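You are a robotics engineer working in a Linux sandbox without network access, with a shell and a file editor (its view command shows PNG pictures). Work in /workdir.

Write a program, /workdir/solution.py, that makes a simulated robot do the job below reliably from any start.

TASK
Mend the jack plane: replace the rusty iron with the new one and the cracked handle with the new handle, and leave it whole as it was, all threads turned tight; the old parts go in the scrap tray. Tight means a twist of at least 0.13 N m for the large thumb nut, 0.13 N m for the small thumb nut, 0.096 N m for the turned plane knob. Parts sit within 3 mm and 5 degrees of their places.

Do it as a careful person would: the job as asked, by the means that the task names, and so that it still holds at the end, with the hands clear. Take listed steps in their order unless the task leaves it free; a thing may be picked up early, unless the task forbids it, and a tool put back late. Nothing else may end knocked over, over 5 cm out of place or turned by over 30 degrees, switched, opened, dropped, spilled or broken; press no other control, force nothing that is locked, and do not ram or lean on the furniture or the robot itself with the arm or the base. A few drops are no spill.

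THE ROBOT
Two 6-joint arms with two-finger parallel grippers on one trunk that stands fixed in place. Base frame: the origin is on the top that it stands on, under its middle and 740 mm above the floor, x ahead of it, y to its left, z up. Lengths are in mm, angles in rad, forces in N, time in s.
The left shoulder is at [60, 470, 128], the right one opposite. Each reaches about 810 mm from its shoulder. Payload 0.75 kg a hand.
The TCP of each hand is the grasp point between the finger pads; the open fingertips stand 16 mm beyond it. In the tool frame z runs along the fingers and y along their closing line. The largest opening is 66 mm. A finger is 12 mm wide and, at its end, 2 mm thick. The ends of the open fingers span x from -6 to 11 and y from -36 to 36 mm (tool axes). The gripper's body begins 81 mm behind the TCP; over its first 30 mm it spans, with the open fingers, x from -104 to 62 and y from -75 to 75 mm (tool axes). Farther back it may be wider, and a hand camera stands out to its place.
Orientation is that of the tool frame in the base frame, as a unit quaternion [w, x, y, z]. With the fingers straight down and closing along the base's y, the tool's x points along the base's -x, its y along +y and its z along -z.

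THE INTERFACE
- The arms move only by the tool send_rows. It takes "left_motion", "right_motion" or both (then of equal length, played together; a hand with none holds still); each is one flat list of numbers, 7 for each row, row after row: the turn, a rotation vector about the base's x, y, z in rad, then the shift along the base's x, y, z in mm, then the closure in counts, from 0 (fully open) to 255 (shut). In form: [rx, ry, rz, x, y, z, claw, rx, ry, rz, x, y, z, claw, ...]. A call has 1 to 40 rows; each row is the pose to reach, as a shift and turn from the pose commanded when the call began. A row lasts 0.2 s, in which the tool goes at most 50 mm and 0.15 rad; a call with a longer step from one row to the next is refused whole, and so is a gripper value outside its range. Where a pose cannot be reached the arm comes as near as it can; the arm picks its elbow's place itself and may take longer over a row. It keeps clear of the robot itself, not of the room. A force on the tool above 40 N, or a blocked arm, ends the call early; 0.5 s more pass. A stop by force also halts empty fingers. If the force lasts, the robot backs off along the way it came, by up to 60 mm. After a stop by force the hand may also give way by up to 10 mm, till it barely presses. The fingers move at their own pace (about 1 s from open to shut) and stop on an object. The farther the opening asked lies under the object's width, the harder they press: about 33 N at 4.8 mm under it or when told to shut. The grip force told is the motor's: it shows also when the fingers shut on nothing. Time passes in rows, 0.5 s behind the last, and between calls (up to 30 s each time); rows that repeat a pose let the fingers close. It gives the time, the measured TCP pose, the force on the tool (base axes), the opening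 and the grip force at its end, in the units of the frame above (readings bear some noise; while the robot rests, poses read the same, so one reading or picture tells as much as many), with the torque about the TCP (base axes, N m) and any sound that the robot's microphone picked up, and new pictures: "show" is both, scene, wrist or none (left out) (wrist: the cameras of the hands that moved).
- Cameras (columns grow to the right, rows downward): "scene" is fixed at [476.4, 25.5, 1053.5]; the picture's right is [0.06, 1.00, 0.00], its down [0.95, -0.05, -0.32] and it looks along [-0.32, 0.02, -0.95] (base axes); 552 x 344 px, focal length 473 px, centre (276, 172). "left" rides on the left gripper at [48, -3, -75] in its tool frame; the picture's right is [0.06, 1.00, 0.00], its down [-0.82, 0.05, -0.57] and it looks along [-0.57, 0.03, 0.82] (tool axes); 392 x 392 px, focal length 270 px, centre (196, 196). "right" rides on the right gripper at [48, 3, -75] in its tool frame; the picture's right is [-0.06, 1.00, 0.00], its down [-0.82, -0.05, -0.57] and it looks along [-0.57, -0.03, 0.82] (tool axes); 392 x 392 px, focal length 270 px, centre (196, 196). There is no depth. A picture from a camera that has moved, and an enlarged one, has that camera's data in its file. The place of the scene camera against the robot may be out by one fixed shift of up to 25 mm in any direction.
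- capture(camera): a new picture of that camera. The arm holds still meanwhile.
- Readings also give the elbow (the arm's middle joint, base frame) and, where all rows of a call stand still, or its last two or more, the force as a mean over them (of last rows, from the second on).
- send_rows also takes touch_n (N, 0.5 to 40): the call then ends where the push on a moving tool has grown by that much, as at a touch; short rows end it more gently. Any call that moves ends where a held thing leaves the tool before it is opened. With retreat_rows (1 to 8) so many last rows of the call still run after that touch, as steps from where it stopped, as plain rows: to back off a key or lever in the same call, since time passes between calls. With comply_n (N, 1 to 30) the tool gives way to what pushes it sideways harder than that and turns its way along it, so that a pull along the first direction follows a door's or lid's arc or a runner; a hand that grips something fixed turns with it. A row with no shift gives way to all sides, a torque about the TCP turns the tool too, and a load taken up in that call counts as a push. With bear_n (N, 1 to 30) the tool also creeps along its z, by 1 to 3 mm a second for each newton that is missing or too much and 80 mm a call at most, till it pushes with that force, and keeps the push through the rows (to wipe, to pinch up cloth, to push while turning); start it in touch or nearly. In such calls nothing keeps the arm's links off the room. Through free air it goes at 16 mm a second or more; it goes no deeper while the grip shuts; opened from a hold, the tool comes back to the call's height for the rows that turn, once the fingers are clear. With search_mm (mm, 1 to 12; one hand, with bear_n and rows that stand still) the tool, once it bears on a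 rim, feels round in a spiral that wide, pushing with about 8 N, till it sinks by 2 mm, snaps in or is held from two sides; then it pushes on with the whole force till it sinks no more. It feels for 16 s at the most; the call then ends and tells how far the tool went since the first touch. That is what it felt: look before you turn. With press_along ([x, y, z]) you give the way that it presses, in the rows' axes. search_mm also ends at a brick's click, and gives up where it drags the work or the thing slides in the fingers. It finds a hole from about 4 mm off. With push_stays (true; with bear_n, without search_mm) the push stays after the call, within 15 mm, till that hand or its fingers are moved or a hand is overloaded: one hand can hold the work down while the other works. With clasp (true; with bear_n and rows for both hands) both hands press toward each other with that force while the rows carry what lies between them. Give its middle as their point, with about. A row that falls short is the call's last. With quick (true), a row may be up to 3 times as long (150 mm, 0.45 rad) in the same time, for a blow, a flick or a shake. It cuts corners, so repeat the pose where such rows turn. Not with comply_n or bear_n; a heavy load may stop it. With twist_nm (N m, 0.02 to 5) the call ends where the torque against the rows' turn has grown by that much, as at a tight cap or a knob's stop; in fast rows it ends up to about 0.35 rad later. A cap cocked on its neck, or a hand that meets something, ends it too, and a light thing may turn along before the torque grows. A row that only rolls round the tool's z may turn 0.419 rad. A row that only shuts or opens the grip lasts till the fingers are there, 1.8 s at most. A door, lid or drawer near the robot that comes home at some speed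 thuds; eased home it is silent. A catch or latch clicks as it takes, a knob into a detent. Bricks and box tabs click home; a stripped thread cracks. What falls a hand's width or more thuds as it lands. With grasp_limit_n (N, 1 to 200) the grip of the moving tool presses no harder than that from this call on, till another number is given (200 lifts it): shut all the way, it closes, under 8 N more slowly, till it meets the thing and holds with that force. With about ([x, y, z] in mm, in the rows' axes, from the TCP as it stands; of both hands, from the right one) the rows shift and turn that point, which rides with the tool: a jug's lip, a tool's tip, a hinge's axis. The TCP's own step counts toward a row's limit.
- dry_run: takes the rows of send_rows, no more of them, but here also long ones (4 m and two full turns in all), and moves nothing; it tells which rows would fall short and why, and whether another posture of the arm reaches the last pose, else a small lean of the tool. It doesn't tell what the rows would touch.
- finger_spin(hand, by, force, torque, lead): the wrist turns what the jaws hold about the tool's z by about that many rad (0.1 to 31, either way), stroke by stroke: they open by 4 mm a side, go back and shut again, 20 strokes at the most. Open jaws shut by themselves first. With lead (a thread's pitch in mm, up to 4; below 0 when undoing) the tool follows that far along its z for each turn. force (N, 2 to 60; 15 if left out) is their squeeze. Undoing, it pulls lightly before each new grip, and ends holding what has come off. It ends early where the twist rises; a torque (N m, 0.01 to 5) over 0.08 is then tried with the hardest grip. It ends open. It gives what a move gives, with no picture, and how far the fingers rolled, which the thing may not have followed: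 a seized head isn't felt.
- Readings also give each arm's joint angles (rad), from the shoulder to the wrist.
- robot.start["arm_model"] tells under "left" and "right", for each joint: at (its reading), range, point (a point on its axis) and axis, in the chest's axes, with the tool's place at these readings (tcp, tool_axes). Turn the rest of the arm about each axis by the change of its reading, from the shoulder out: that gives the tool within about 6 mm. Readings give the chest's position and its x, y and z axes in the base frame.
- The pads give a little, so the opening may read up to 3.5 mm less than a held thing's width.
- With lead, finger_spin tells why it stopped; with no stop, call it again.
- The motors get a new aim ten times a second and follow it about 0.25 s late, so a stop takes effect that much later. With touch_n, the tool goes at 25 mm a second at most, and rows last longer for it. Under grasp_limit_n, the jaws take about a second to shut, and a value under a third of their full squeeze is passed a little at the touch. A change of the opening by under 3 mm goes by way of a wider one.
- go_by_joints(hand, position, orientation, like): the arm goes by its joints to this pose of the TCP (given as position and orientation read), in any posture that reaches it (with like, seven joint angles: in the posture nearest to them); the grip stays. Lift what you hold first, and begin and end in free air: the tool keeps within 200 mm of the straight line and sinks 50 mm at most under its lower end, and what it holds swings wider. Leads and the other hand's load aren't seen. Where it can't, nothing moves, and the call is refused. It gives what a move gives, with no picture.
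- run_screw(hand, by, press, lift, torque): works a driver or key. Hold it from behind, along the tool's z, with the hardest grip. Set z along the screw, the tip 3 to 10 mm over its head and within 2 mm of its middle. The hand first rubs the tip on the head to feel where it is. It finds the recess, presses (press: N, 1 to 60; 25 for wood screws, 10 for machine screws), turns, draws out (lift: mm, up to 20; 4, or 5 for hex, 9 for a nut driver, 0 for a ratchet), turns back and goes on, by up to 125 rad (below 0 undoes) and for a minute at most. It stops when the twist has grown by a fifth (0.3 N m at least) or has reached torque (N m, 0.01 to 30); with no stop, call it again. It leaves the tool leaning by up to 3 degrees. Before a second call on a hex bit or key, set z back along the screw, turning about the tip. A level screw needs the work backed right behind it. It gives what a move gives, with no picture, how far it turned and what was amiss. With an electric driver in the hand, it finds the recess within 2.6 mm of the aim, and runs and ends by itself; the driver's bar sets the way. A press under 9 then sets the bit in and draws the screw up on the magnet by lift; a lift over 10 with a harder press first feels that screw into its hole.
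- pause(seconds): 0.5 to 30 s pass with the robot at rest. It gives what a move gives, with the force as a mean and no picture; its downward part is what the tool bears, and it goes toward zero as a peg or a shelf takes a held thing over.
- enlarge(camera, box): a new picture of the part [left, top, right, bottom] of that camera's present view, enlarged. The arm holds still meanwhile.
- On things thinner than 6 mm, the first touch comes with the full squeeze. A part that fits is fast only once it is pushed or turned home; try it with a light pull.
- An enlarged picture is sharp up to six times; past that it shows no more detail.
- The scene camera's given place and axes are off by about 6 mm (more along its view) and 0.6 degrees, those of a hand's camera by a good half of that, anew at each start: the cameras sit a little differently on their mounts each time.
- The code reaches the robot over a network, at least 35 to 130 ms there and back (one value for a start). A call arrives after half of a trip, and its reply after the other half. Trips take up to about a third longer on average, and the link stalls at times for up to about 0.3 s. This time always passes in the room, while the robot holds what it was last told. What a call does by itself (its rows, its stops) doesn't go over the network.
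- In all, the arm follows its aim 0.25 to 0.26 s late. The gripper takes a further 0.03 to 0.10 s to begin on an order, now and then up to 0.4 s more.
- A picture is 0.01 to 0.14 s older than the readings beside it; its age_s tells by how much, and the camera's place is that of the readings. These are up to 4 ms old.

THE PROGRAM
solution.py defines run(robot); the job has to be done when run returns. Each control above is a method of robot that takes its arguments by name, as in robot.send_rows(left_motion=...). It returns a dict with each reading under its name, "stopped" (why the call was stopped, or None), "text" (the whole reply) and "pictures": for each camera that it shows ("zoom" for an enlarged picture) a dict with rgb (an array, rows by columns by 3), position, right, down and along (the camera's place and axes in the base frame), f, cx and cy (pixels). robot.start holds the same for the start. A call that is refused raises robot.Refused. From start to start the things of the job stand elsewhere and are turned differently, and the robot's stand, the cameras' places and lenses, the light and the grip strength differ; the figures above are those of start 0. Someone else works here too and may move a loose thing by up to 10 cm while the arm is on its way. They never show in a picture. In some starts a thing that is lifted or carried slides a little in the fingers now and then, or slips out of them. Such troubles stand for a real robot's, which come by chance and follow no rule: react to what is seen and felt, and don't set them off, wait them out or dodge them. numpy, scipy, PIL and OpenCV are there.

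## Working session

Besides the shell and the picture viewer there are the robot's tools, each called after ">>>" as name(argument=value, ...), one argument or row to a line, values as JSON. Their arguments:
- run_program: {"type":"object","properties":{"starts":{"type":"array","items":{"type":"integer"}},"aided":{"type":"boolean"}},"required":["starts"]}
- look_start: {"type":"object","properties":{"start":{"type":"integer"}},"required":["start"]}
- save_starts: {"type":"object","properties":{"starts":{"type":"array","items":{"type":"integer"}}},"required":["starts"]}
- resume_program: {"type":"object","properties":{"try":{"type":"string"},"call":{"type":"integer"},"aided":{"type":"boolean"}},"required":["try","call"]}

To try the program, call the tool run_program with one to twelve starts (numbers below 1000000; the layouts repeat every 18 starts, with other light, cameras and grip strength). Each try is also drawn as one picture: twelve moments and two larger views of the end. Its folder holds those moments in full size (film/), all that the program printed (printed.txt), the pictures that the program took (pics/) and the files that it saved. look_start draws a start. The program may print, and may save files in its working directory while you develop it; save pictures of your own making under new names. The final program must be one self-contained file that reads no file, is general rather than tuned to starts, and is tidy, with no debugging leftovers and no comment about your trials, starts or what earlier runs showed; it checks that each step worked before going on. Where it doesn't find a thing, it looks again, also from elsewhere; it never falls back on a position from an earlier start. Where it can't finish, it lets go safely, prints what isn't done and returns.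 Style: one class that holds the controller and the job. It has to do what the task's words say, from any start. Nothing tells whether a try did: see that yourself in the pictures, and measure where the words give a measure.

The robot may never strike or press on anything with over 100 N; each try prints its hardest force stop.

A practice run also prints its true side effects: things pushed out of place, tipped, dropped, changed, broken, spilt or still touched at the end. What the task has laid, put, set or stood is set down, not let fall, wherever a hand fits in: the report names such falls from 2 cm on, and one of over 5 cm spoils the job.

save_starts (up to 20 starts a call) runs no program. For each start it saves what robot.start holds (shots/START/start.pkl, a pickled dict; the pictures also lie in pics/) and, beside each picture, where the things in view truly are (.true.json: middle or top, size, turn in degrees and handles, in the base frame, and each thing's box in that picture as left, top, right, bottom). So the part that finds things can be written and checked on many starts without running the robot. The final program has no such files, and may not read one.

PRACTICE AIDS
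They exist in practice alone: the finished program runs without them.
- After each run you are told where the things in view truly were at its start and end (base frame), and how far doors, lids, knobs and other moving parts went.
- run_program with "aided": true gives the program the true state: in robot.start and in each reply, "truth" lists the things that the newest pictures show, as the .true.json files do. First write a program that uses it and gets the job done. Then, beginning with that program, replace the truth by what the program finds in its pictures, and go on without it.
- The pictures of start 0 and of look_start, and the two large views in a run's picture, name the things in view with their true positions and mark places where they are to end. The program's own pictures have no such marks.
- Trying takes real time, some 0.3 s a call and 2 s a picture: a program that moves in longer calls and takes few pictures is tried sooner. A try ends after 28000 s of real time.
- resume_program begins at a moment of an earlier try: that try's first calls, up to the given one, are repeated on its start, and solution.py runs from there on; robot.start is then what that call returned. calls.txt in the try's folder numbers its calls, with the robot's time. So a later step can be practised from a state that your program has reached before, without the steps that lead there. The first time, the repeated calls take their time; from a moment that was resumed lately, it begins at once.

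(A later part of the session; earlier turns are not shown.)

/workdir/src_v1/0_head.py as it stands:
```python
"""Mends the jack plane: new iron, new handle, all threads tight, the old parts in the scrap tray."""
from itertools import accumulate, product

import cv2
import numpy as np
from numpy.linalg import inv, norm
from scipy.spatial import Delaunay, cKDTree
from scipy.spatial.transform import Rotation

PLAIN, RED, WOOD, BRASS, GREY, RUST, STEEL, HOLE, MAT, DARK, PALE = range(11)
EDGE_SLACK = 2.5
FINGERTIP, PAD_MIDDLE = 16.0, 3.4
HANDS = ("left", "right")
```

```bash
cd /workdir && cat src/0_head.py src/a_geom.py src/b_parts.py
```

```text
"""Mends the jack plane: new iron, new handle, all threads tight, the old parts in the scrap tray."""
from collections import Counter
from itertools import accumulate, chain, product

import cv2
import numpy as np
from numpy.linalg import inv, norm
from scipy.spatial import Delaunay, cKDTree
from scipy.spatial.transform import Rotation

PLAIN, RED, WOOD, BRASS, GREY, RUST, STEEL, HOLE, MAT, DARK, PALE = range(11)
EDGE_SLACK = 2.5
FINGERTIP, PAD_MIDDLE = 16.0, 3.4
HANDS = ("left", "right")


# --------------------------------------------------------------------------- poses
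def pose(shift=(0, 0, 0), yaw=0.0, pitch=0.0, roll=0.0):
    """A 4 x 4 pose from a shift (mm) and turns about z, y and x (degrees)."""
    out = np.eye(4)
    out[:3, :3] = Rotation.from_euler("ZYX", [yaw, pitch, roll], degrees=True).as_matrix()
    out[:3, 3] = shift
    return out


def nudge(step):
    """The pose for a rotation vector followed by a shift (six numbers)."""
    out = np.eye(4)
    out[:3, :3] = Rotation.from_rotvec(step[:3]).as_matrix()
    out[:3, 3] = step[3:]
    return out


def turn_of(matrix):
    return Rotation.from_matrix(matrix[:3, :3]).as_rotvec()


def step_of(matrix):
    return np.r_[turn_of(matrix), matrix[:3, 3]]


def moved(matrix, points):
    return np.asarray(points, float) @ matrix[:3, :3].T + matrix[:3, 3]


def unit(vectors):
    vectors = np.asarray(vectors, float)
    return vectors / (norm(vectors, axis=-1, keepdims=True) + 1e-12)


def heading(matrix):
    return np.degrees(np.arctan2(matrix[1, 0], matrix[0, 0]))


def tilt(matrix):
    return np.degrees(np.arccos(np.clip(matrix[2, 2], -1, 1)))


# --------------------------------------------------------------------------- meshes
def loft(rings, tone, crease=32.0):
    """A solid through rings of equally many points: its edges, their faces' normals, its triangles."""
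    rings = np.asarray(rings, float)
    ahead = np.roll(rings, -1, axis=1)
    sides = unit(np.cross(ahead[1:] - rings[:-1], rings[1:] - ahead[:-1]))
    ends = unit(np.cross(rings, ahead).sum(axis=1))
    count = rings.shape[1]
    faces = np.concatenate([np.tile(-ends[0], (1, count, 1)), sides, np.tile(ends[-1], (1, count, 1))])
    if ends[0] @ (rings[-1].mean(axis=0) - rings[0].mean(axis=0)) < 0:
        faces = -faces
    triangles = [np.stack([rings[:-1], ahead[:-1], ahead[1:]], axis=2).reshape(-1, 3, 3),
                 np.stack([rings[:-1], ahead[1:], rings[1:]], axis=2).reshape(-1, 3, 3)]
    facing = [faces[1:-1].reshape(-1, 3)] * 2
    for ring, face in ((rings[0], faces[0, 0]), (rings[-1], faces[-1, 0])):
        flat = np.delete(ring, np.argmax(abs(face)), axis=1).astype(np.float32)
        inner = [t for t in Delaunay(flat, qhull_options="QJ").simplices
                 if cv2.pointPolygonTest(flat, tuple(map(float, flat[t].mean(axis=0))), False) > 0]
        triangles.append(ring[np.array(inner)])
        facing.append(np.tile(face, (len(inner), 1)))

    def both(round_it, along_it):
        return np.concatenate([round_it.reshape(-1, 3), along_it.reshape(-1, 3)])

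    one, two = both(faces[:-1], np.roll(faces[1:-1], 1, axis=1)), both(faces[1:], faces[1:-1])
    return {"a": both(rings, rings[:-1]), "b": both(ahead, rings[1:]), "one": one, "two": two,
            "sharp": (one * two).sum(axis=1) < np.cos(np.radians(crease)), "tone": np.full(len(one), tone),
            "triangles": np.concatenate(triangles), "facing": np.concatenate(facing),
            "paint": np.full(sum(map(len, triangles)), tone)}


def prism(profile, left, right, tone, fillet=0.0):
    """An (x, z) profile drawn out along y, its edges rounded by the fillet."""
    profile = np.asarray(profile, float)
    if not fillet:
        return loft([np.insert(profile, 1, y, axis=1) for y in (left, right)], tone)
    before, after = unit(profile - np.roll(profile, 1, axis=0)), unit(np.roll(profile, -1, axis=0) - profile)
    profile = np.stack([profile - fillet * before, profile + fillet * (after - before) / 4,
                        profile + fillet * after], axis=1).reshape(-1, 2)
    inward = unit(np.roll(profile, -1, axis=0) - np.roll(profile, 1, axis=0)) @ [[0, 1], [-1, 0]]
    inward *= np.sign(cv2.contourArea(profile.astype(np.float32), True))
    steps = ((0.8, left), (0.25, left + 0.3 * fillet), (0, left + fillet),
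             (0, right - fillet), (0.25, right - 0.3 * fillet), (0.8, right))
    return loft([np.insert(profile + inset * fillet * inward, 1, y, axis=1) for inset, y in steps], tone, 179)


def block(x, y, z, tone):
    return prism([(x[0], z[0]), (x[1], z[0]), (x[1], z[1]), (x[0], z[1])], y[0], y[1], tone)


def circle(radius, z, count=24):
    angles = np.arange(count) * 2 * np.pi / count
    radius = radius * 2 / (1 + np.cos(np.pi / count))
    return np.stack([radius * np.cos(angles), radius * np.sin(angles), np.full(count, z)], axis=1)


def lathe(profile, tone, count=24, crease=60.0):
    """A (radius, z) profile turned about z."""
    return loft([circle(radius, z, count) for radius, z in profile], tone, crease)


def mark(points, normal, tone):
    """A closed line drawn on a face."""
    points = np.asarray(points, float)
    normals = np.tile(np.asarray(normal, float), (len(points), 1))
    return {"a": points, "b": np.roll(points, -1, axis=0), "one": normals, "two": normals,
            "sharp": np.ones(len(points), bool), "tone": np.full(len(points), tone),
            "triangles": np.zeros((0, 3, 3)), "facing": np.zeros((0, 3)), "paint": np.zeros(0, int)}


def placed(mesh, matrix):
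    out = dict(mesh)
    for key in ("a", "b", "triangles"):
        out[key] = moved(matrix, mesh[key])
    for key in ("one", "two", "facing"):
        out[key] = mesh[key] @ matrix[:3, :3].T
    return out


def joined(*meshes):
    return {key: np.concatenate([mesh[key] for mesh in meshes]) for key in meshes[0]}


def skin(mesh, spacing):
    """Points strewn over the mesh about so far apart, with their normals and tones."""
    first, second, third = mesh["triangles"].transpose(1, 0, 2)
    areas = np.cumsum(norm(np.cross(second - first, third - first), axis=1) / 2)
    which = np.searchsorted(areas, np.arange(0.5, areas[-1] / spacing ** 2) * spacing ** 2 % areas[-1])
    shares = np.arange(len(which))[:, None] * [0.754878, 0.569840] % 1
    shares = np.where(shares.sum(axis=1, keepdims=True) > 1, 1 - shares, shares)
    points = first[which] + shares[:, :1] * (second - first)[which] + shares[:, 1:] * (third - first)[which]
    return {"points": points, "facing": mesh["facing"][which], "paint": mesh["paint"][which]}


# --------------------------------------------------------------------------- pictures
def camera_pose(picture):
    out = np.eye(4)
    axes = np.array([picture["right"], picture["down"], picture["along"]], float).T
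    out[:3, :3] = Rotation.from_matrix(axes).as_matrix()
    out[:3, 3] = picture["position"]
    return out


def pixels(picture, points):
    """Columns and rows of points given in the camera's frame."""
    depth = np.maximum(points[..., 2:], 1.0)
    return points[..., :2] / depth * picture["f"] + [picture["cx"] - 0.5, picture["cy"] - 0.5]


def within(picture, places, margin=2):
    rows, columns = picture["rgb"].shape[:2]
    return ((places >= margin) & (places <= [columns - 1 - margin, rows - 1 - margin])).all(axis=-1)


def sampled(image, places):
    flat = places.reshape(len(places), -1, 2).astype(np.float32)
    values = cv2.remap(image, flat, None, cv2.INTER_LINEAR, borderMode=cv2.BORDER_REPLICATE)
    return values.reshape(places.shape[:-1] + image.shape[2:])


def hidden(points, mesh, slack=0.4):
    """Which points lie behind the mesh; both are given in the camera's frame."""
    corners = mesh["triangles"][(mesh["facing"] * mesh["triangles"][:, 0]).sum(axis=1) < 0]
    corners = corners[abs(np.linalg.det(corners)) > 1e-3]
    if not len(corners) or not len(points):
        return np.zeros(len(points), bool)
    weights = np.linalg.inv(corners).astype(np.float32)
    a, b, c = (points.astype(np.float32) @ weights[:, :, k].T for k in range(3))
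    behind = a + b + c > 1 + slack / np.maximum(points[:, 2:], 1)
    return ((a >= 0) & (b >= 0) & (c >= 0) & behind).any(axis=1)


def outline(picture, mesh, view, cover=None, spacing=4.0, most=900):
    """Points on the edges of the mesh that the picture shows, with the edges' numbers and normals in it."""
    seen = placed(mesh, view)
    one, two = (seen["one"] * seen["a"]).sum(axis=1) < 0, (seen["two"] * seen["a"]).sum(axis=1) < 0
    edges = np.flatnonzero((one != two) | (mesh["sharp"] & one))
    a, b = seen["a"][edges], seen["b"][edges]
    depth = np.maximum((a[:, 2] + b[:, 2]) / 2, 60)
    lengths = norm(np.cross(b - a, unit(a + b)), axis=1) * picture["f"] / depth
    ends = np.cumsum(lengths)
    along = np.arange(spacing / 2, ends[-1], spacing)
    which = np.searchsorted(ends, along)
    share = 1 - (ends[which] - along) / lengths[which]
    points = a[which] + share[:, None] * (b - a)[which]
    keep = np.flatnonzero((points[:, 2] > 20) & within(picture, pixels(picture, points)))
    keep = keep[::1 + len(keep) // (2 * most)]
    keep = keep[~hidden(points[keep], seen if cover is None else joined(seen, cover))]
    which, share, points = which[keep], share[keep], points[keep]
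    places = pixels(picture, points)
    normals = unit(pixels(picture, points + 0.1 * unit(b - a)[which]) - places) @ [[0, 1], [-1, 0]]
    outward = pixels(picture, points + 0.1 * unit(seen["one"] + seen["two"])[edges[which]]) - places
    normals *= np.where((normals * outward).sum(axis=1) < 0, -1, 1)[:, None]
    return {"points": points, "places": places, "normals": normals, "edges": edges[which], "share": share,
            "rim": (one != two)[edges[which]]}


def edge_peaks(picture, line, reach):
    """Colour steps across an outline within so many pixels: their offsets and weights."""
    if "soft" not in picture:
        picture["soft"] = cv2.GaussianBlur(np.sqrt(picture["rgb"].astype(np.float32) * 255), (0, 0), 0.7)
    offsets = np.arange(-np.ceil(reach) - 2, np.ceil(reach) + 3)
    across = line["places"][:, None] + offsets[None, :, None] * line["normals"][:, None]
    aside = (line["normals"] @ [[0, 1], [-1, 0]])[:, None] * 1.5
    colours = sum(sampled(picture["soft"], across + k * aside) for k in (-1, 0, 1)) / 3
    slope = norm(colours[:, 2:] - colours[:, :-2], axis=2) / 2
    low, middle, high = slope[:, :-2], slope[:, 1:-1], slope[:, 2:]
    peak = (middle >= low) & (middle > high) & within(picture, across[:, 2:-2], 1)
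    place = offsets[2:-2] + 0.5 * (low - high) / np.minimum(low - 2 * middle + high, -1e-3) * peak
    return place, peak * np.clip((middle - 2.5) / 9, 0, 1) * (0.6 + 0.4 * middle / (middle.max(axis=1)[:, None] + 1e-6))


def edge_slopes(picture, line, view):
    """How far each outline point moves along its normal for a small step of the mesh in its own frame."""
    points, normals = line["points"], line["normals"]
    pull = np.c_[normals, -(normals * points[:, :2]).sum(axis=1) / points[:, 2]] * picture["f"] / points[:, 2:]
    pull = pull @ view[:3, :3]
    return np.c_[np.cross(moved(inv(view), points), pull), pull]


def fit_edges(pictures, mesh, view, spread, cover=None, reaches=(8, 4, 2), centre=None):
    """Lays the mesh on the edges in pictures taken from one place.

    view is the mesh's pose in the camera's frame, spread the covariance of its step from centre and
    reaches the search widths in pixels of the first picture. Gives the view, the share of outline that
    found an edge and the view's covariance."""
    centre = view if centre is None else centre
    prior, share, stiffness = inv(spread), 0.0, inv(spread)
    for reach in reaches:
        sets = []
        for picture in pictures:
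            line = outline(picture, mesh, view, cover)
            zoom = picture["f"] / pictures[0]["f"]
            if len(line["points"]) > 5:
                sets.append((edge_slopes(picture, line, view), *edge_peaks(picture, line, reach * zoom), zoom))
        if not sets:
            return view, 0.0, spread
        start, step = step_of(inv(centre) @ view), np.zeros(6)
        for width in np.geomspace(reach / 2, reach / 4, 6):
            stiffness, push, found = prior.copy(), -prior @ (start + step), []
            for slopes, offsets, weights, zoom in sets:
                sigma = max(width * zoom, 0.7)
                misses = offsets - (slopes @ step)[:, None]
                likely = weights * np.exp(-0.5 * (misses / sigma) ** 2)
                total = likely.sum(axis=1)
                trust = total / (total + 0.15)
                scale = trust / (EDGE_SLACK * sigma) ** 2
                stiffness += slopes.T @ (slopes * scale[:, None])
                push += slopes.T @ (scale * (likely * misses).sum(axis=1) / (total + 1e-9))
                found.append(total > 0.15)
            step += np.linalg.solve(stiffness, push)
            share = np.concatenate(found).mean()
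        view = view @ nudge(step)
    return view, share, inv(stiffness)


def camera_spread(view, degrees, mm):
    """The covariance of a mesh's step, for a camera that is unsure by so much about its own axes."""
    slopes = np.transpose([step_of(inv(view) @ nudge(step) @ view) for step in np.eye(6) * 1e-4]) / 1e-4
    return slopes @ np.diag(np.r_[np.radians(degrees) * np.ones(3), mm * np.ones(3)] ** 2) @ slopes.T


def own_spread(place, degrees, mm):
    """The covariance of the step of a thing at that place, unsure by so much about the base's axes."""
    axes = np.kron(np.eye(2), place[:3, :3].T)
    return axes @ np.diag(np.r_[np.radians(degrees) * np.ones(3), mm * np.ones(3)] ** 2) @ axes.T


def best_fit(picture, mesh, centre, spread, cover=None, starts=1):
    """The best of so many fits that begin round the centre, each searching as widely as the spread asks."""
    line = outline(picture, mesh, centre, cover)
    if len(line["points"]) < 20:
        return centre, 0.0, spread
    slopes = edge_slopes(picture, line, centre)
    doubt = np.sqrt(np.percentile(((slopes @ spread) * slopes).sum(axis=1), 80))
    reaches = [reach for reach in (16, 8) if reach < 4 * doubt] + [4, 2]
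    steps = np.random.default_rng(0).multivariate_normal(np.zeros(6), spread, starts)
    steps[:2] = 0
    fits = [fit_edges([picture], mesh, centre @ nudge(step), spread, cover, (4, 2) if k == 1 else reaches, centre)
            for k, step in enumerate(steps)]
    return max(fits, key=lambda fit: fit[1])


# --------------------------------------------------------------------------- the things (mm)
UP = (0, 0, 1)
STUD, ROD, KNOB, RAMP = -16.3, 97.7, -120.3, 12.0


def body_mesh():
    """The bare plane: its origin is the middle of the sole, and x runs from the toe to the heel."""
    wall = [(-150, 0), (150, 0), (150, 7.6), (13.3, 10.3), (-14.6, 21.1), (-41.1, 26.3), (-60.2, 26.3),
            (-80.6, 22.1), (-105.4, 10.1), (-150, 7.1)]
    return joined(prism(wall, 24.6, 28, STEEL), prism(wall, -28, -24.6, STEEL),
                  block((-150, 150), (-24.6, 24.6), (0, 5.6), PLAIN),
                  prism([(-51, 5.6), (20.3, 5.6), (20.3, 21.3), (-51, 6.2)], -24.5, 24.5, PLAIN),
                  placed(lathe([(3, 12), (3, 50.3), (1.9, 52)], PLAIN, 12, 50), pose((STUD, 0, 0))),
                  placed(lathe([(3, 6), (3, 106.3), (1.9, 108)], PLAIN, 12, 50), pose((ROD, 0, 0))))


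def knob_mesh():
    return lathe([(14, 0), (13.9, 3), (10.1, 10), (9.3, 14), (11, 20), (18.7, 32), (20.15, 38), (17.5, 46),
                  (10.7, 50), (5, 51)], WOOD, 32)


def iron_mesh(tone):
    blade = prism([(-60, -2), (60, -2), (60, 2), (-51, 2), (-60, -1.7)], -23.7, 23.7, tone)
    return joined(blade, mark(circle(4, 2.05), UP, HOLE), mark([(-51, -23.7, 2.02), (-51, 23.7, 2.02)], UP, PLAIN))


def cap_mesh():
    mesh = prism([(-42.7, -9.6), (29.7, 6.5), (30.1, 16.8), (17.9, 24.2), (-14.5, 24.4), (-29.9, 11.3),
                  (-42.8, -6.3)], -21.85, 21.85, RED)
    mesh["sharp"][:] = True
    return joined(mesh, mark(circle(4, 24.5), UP, HOLE))


def nut_mesh(radius, collar):
    return joined(lathe([(collar, 0), (collar, 4.2)], BRASS),
                  lathe([(radius, 4.2), (radius, 12.6), (radius - 0.7, 13.5)], BRASS),
                  mark(circle(radius - 0.5, 13.4), UP, HOLE), mark(circle(3.1, 13.55), UP, HOLE))


def handle_mesh(tone):
    profile = [(-39.4, 0), (39, 0), (40.1, 8), (28.5, 15.8), (14.5, 71.4), (15.8, 79.6), (28.1, 87.2), (29.1, 93.4),
               (-17.2, 94.1), (-23.2, 85.8), (-21.9, 68.4), (-11.7, 25.7), (-19.5, 15.1), (-39, 11.6)]
    return joined(prism(profile, -11.9, 11.9, tone, 1.1), mark(circle(4, 94), UP, HOLE))


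def rest_mesh():
    """The rest, in the frame of the iron that lies on it."""
    return joined(block((-39, -31), (-25, 85), (-14, -2), GREY), block((31, 39), (-25, 85), (-14, -2), GREY))


def tray_mesh():
    walls = [block((-85, 85), (y - 1.5, y + 1.5), (4, 28), GREY) for y in (-108.5, 108.5)]
    walls += [block((x - 1.5, x + 1.5), (-107, 107), (4, 28), GREY) for x in (-83.5, 83.5)]
    return joined(block((-85, 85), (-110, 110), (0, 4), GREY), *walls)


def stand_mesh(margin=0):
    """The robot's trunk and the feet of its arms, with the margin that the controller keeps round these."""
    trunk = loft([circle(radius, z) + (x, 0, 0) for radius, x, z in
                  ((46, 0, 0), (46, 0, 45), (40, 0, 46), (40, 0, 100), (26, -4, 101), (26, -105, 500))], DARK)
    foot = lathe([(105 + margin, 0), (105 + margin, 22 + 2.3 * margin), (65 + margin, 23 + 2.3 * margin),
                  (65 + margin, 90 + margin), (50, 170)], DARK)
    return joined(trunk, placed(foot, pose((60, 470, 0))), placed(foot, pose((60, -470, 0))))


def finger_mesh(opening):
    sections = ((15.2, 8.4, -1.5, 0, 1.8), (0, 11.4, -6.9, 1.44, 8.6), (-30, 17.4, -17.8, 4.4, 21.8),
                (-50, 21, -25, 6.4, 31))
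    return joined(*[loft([[(x, side * (opening / 2 + y), z) for x, y in ((near, inner), (far, inner), (far, outer),
                                                                          (near, outer))]
                          for z, near, far, inner, outer in sections], DARK, 179) for side in (1, -1)])


def gripping(shift, yaw=0.0, lean=0.0):
    """The tool's pose with its fingertips at a point: straight down, then leant about the closing line."""
    return pose(shift, yaw, lean) @ np.diag([-1.0, 1, -1, 1]) @ pose((0, 0, -FINGERTIP))


def grips_across(shift, leans):
    """Grips that close along the part's y, with the camera on either side, and what speaks against each."""
    return [(gripping(shift, yaw, lean if yaw == 0 else -lean) @ pose((-PAD_MIDDLE, 0, 0)), cost)
            for lean, cost in leans for yaw in (0, 180)]


def grips_by_waist():
    """Grips that close across a handle's waist, from all sides: with them a handle that lies is stood up."""
    return [(pose((1.5, 0, 45), 0, -13.7) @ gripping((0, 0, slide), yaw, side * lean) @ pose((-PAD_MIDDLE, 0, 4)), 3.0)
            for yaw, side, lean, slide in product((90, -90), (1, -1), (30, 45, 60, 75, 90, 135), (0, 7, -10))]


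def grips_round(height):
    return [(gripping((0, 0, height), yaw), 0.0) for yaw in range(0, 360, 20)]


IRON_SEAT = pose((STUD - 0.4, 0, 15.5), 0, -RAMP)
NUT = {"lying": pose(), "weight": 0.4, "grips": grips_round(2.5), "torque": 0.2}
ON_REST = pose((0, 0, 14))
IRON = {"seat": IRON_SEAT, "lying": pose((0, 0, 2)), "width": 47.4, "entry": 39.5, "weight": 1.74,
        "grips": grips_across((47.5, 0, -6), ((0, 0), (-12, 0.3))) + grips_across((47.5, 0, -1.2), ((0, 2),))}
HANDLE = {"seat": pose((ROD, 0, 6)), "lying": pose(), "width": 23.8, "waist": 40.3, "entry": 102, "weight": 0.7,
          "grips": grips_across((0, 0, 66), ((0, 0), (20, 0.6), (-20, 0.6))) + grips_by_waist()}
PARTS = {
    "large nut": {**NUT, "mesh": nut_mesh(14.9, 9.2), "seat": pose((STUD, 0, 43)), "width": 29.6, "entry": 9},
    "small nut": {**NUT, "mesh": nut_mesh(11, 8.2), "seat": pose((ROD, 0, 100)), "width": 22, "entry": 8},
    "knob": {"mesh": knob_mesh(), "seat": pose((KNOB, 0, 6)), "width": 40, "grips": grips_round(32), "torque": 0.16},
    "cap": {"mesh": cap_mesh(), "seat": pose((STUD, 0, 17.8)), "lying": pose((0, 0, 0.1), 0, 12.5), "width": 43.7,
            "entry": 34.5, "weight": 3.0, "grips": grips_across((-2, 0, 11), ((0, 0),))},
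    "rusty iron": {**IRON, "mesh": iron_mesh(RUST)},
    "new iron": {**IRON, "mesh": iron_mesh(STEEL)},
    "cracked handle": {**HANDLE, "mesh": handle_mesh(GREY)},
    "new handle": {**HANDLE, "mesh": handle_mesh(WOOD)},
}
MESHES = {"plane": body_mesh(), "tray": tray_mesh(), "rest": rest_mesh(), "stand": stand_mesh(),
          **{name: part["mesh"] for name, part in PARTS.items()}}
SKINS = {name: skin(stand_mesh(22), 12.0) if name == "stand" else skin(mesh, 4.0) for name, mesh in MESHES.items()}
FOOTPRINTS = {name: SKINS[name]["points"][::len(SKINS[name]["points"]) // 60] for name in PARTS}


def resting(name):
    """The ways in which a thing may rest on the bench, the usual one first."""
    if name not in PARTS:
        return [pose()]
    if "iron" in name:
        return [PARTS[name]["lying"]]
    sides = [] if "nut" in name else [pose((0, 0, PARTS[name]["width"] / 2), roll=roll) for roll in (90, -90)]
    return [PARTS[name]["lying"], *sides, pose((0, 0, MESHES[name]["a"][:, 2].max()), roll=180)]


def posture(name, place):
    """The way of resting that is nearest to that place, and by how many degrees it is off."""
    rest = min(resting(name), key=lambda rest: tilt(place @ inv(rest)))
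    return rest, tilt(place @ inv(rest))


def levelled(name, place, floor=0.0):
    """The nearest place at which a thing rests flat on a floor at that height."""
    rest = posture(name, place)[0]
    return pose((*place[:2, 3], floor), heading(place @ inv(rest))) @ rest


def span(name, grip):
    """A part's width between the fingers."""
    return PARTS[name]["waist" if "waist" in PARTS[name] and abs(grip[1, 1]) < 0.5 else "width"]


def landing(name, target, grip):
    """The tool's pose for setting a part down at the target, raised where the fingertips would touch first."""
    tips = moved(target @ grip, [(x, y, FINGERTIP) for x in (-2, 8) for y in (-30, 30)])[:, 2].min()
    return pose((0, 0, max(moved(target, MESHES[name]["a"])[:, 2].min() + 2 - tips, 0))) @ target @ grip


# --------------------------------------------------------------------------- the arms
STIFFNESS = 1000 * np.array([43, 265, 227, 10, 37, 10.4])
HAND_BOXES = (((-28, -76, -118), (28, 76, -81)), ((-104, -27, -160), (0, 27, -93)), ((0, -16, -105), (63, 16, -69)),
              ((-45, -45, -250), (45, 45, -100)))
HAND_CORNERS = np.array([corner for box in HAND_BOXES for corner in product(*zip(*box))] + [(0, 0, FINGERTIP)])


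def arm_of(model, chest):
    """The six turning joints of an arm in the base frame, with the first and the last counted alike on both arms."""
    used = [k for k, axis in enumerate(model["axis"]) if norm(axis) > 0.5]
    axes = unit(np.array(model["axis"])[used])
    tool = pose(np.add(model["tcp"], chest))
    tool[:3, :3] = Rotation.from_matrix(np.transpose(model["tool_axes"])).as_matrix()
    signs = np.sign([-axes[0, 2], 1, 1, 1, 1, -axes[5] @ tool[:3, 2]])
    axes *= signs[:, None]
    return {"used": used, "signs": signs, "at": signs * np.array(model["at"])[used], "tool": tool, "axes": axes,
            "range": np.sort(signs[:, None] * np.array(model["range"])[used]), "elbow room": 22,
            "points": np.array(model["point"])[used] + chest, "cross": np.cross(np.eye(3), axes[:, None])}


def forward(arm, joints):
    """The tool's pose, and how it turns and shifts with each joint."""
    angles = (joints - arm["at"])[:, None, None]
    turns = np.eye(3) + np.sin(angles) * arm["cross"] + (1 - np.cos(angles)) * (arm["cross"] @ arm["cross"])
    links = np.tile(np.eye(4), (6, 1, 1))
    links[:, :3, :3], links[:, :3, 3] = turns, arm["points"] - np.einsum("kij,kj->ki", turns, arm["points"])
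    frames = np.array(list(accumulate(links, np.matmul)))
    tool = frames[-1] @ arm["tool"]
    axes = np.einsum("kij,kj->ki", frames[:, :3, :3], arm["axes"])
    points = np.einsum("kij,kj->ki", frames[:, :3, :3], arm["points"]) + frames[:, :3, 3]
    return tool, np.c_[axes, np.cross(axes, tool[:3, 3] - points)].T


def bent(arm, joints, errors):
    """The tool's true pose, given the errors: joint offsets, sag, the tool's seat and the shoulder's place."""
    slopes = forward(arm, joints)[1]
    tool = forward(arm, joints + errors[:6] + errors[6:12] * slopes[5] / 400)[0] @ nudge(errors[12:18])
    tool[:3, 3] += errors[18:]
    return tool, slopes


def gap(start, end):
    """The turn and the shift, in base axes, that lead from one pose to another."""
    return np.r_[turn_of(end[:3, :3] @ start[:3, :3].T), end[:3, 3] - start[:3, 3]]


def backward(arm, goal, errors, near=None):
    """The joint angles that bring the tool to the goal, or None."""
    out = goal[:3, 3] - 200 * goal[:3, 2] - arm["points"][1]
    if not 150 < norm(out) < 596:
        return None
    if near is None:
        joints = np.array([-np.arctan2(out[1], out[0]), 0.2, 1.5, 0, 1.4, 0])
        joints[5] = -np.radians(heading(inv(forward(arm, joints)[0]) @ goal))
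    else:
        joints = np.array(near)
    for _ in range(25):
        tool, slopes = bent(arm, joints, errors)
        step = np.linalg.solve(slopes, gap(tool, goal))
        joints += step / max(1, abs(step).max() / 0.6)
        if abs(step).max() < 1e-4:
            joints[5] = (joints[5] + np.pi) % (2 * np.pi) - np.pi
            inside = (joints > arm["range"][:, 0] + 0.03) & (joints < arm["range"][:, 1] - 0.03)
            elbow_out = np.cross(slopes[3:, 1] - slopes[3:, 2], slopes[:3, 1])[1] * np.sign(arm["points"][1, 1])
            return joints if inside.all() and joints[4] > 0.3 and elbow_out < arm["elbow room"] else None
    return None


def friction(arm, joints):
    """How far the aim must lead each joint to move it down (first row) or up (second row)."""
    reach = abs(forward(arm, joints)[1][5, 1])
    return np.array([[-3.5, -5 - 0.078 * reach, -11.5, -1.5, -2.2, -3], [3, -5, 0, 1.5, 2.2, 3]]) / 1000


def quietest_step(slopes, miss):
    """The step of some of the joints that leaves the least miss, given that each moved joint scatters."""
    steps = [np.linalg.lstsq(slopes * chosen, miss, rcond=None)[0] * chosen
             for chosen in np.array(list(product((0, 1), repeat=6)))[1:]]
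    scatter = (0.0016 * norm(slopes, axis=0)) ** 2
    return min(steps, key=lambda step: norm(slopes @ step - miss) ** 2 + scatter @ (step != 0))


def hand_gaps(points, opening):
    """The least distance of points, given in the tool's frame, from the fingers and from the rest of the hand."""
    x, y, z = points[:, 0], abs(points[:, 1]), points[:, 2]
    back = FINGERTIP - z
    fingers = np.max([-back, -81 - z, opening / 2 - y, 0.92 * (y - opening / 2 - 2.5 - 0.42 * back),
                      x - 9 - 0.19 * back, 0.94 * (-x - 3 - 0.34 * back)], axis=0)
    return fingers.min(initial=99), min(box_gap(points, low, high) for low, high in HAND_BOXES)


def box_gap(points, low, high):
    beyond = np.maximum(np.subtract(low, points), np.subtract(points, high))
    return (norm(np.maximum(beyond, 0), axis=1) + np.minimum(beyond.max(axis=1), 0)).min(initial=99)
```

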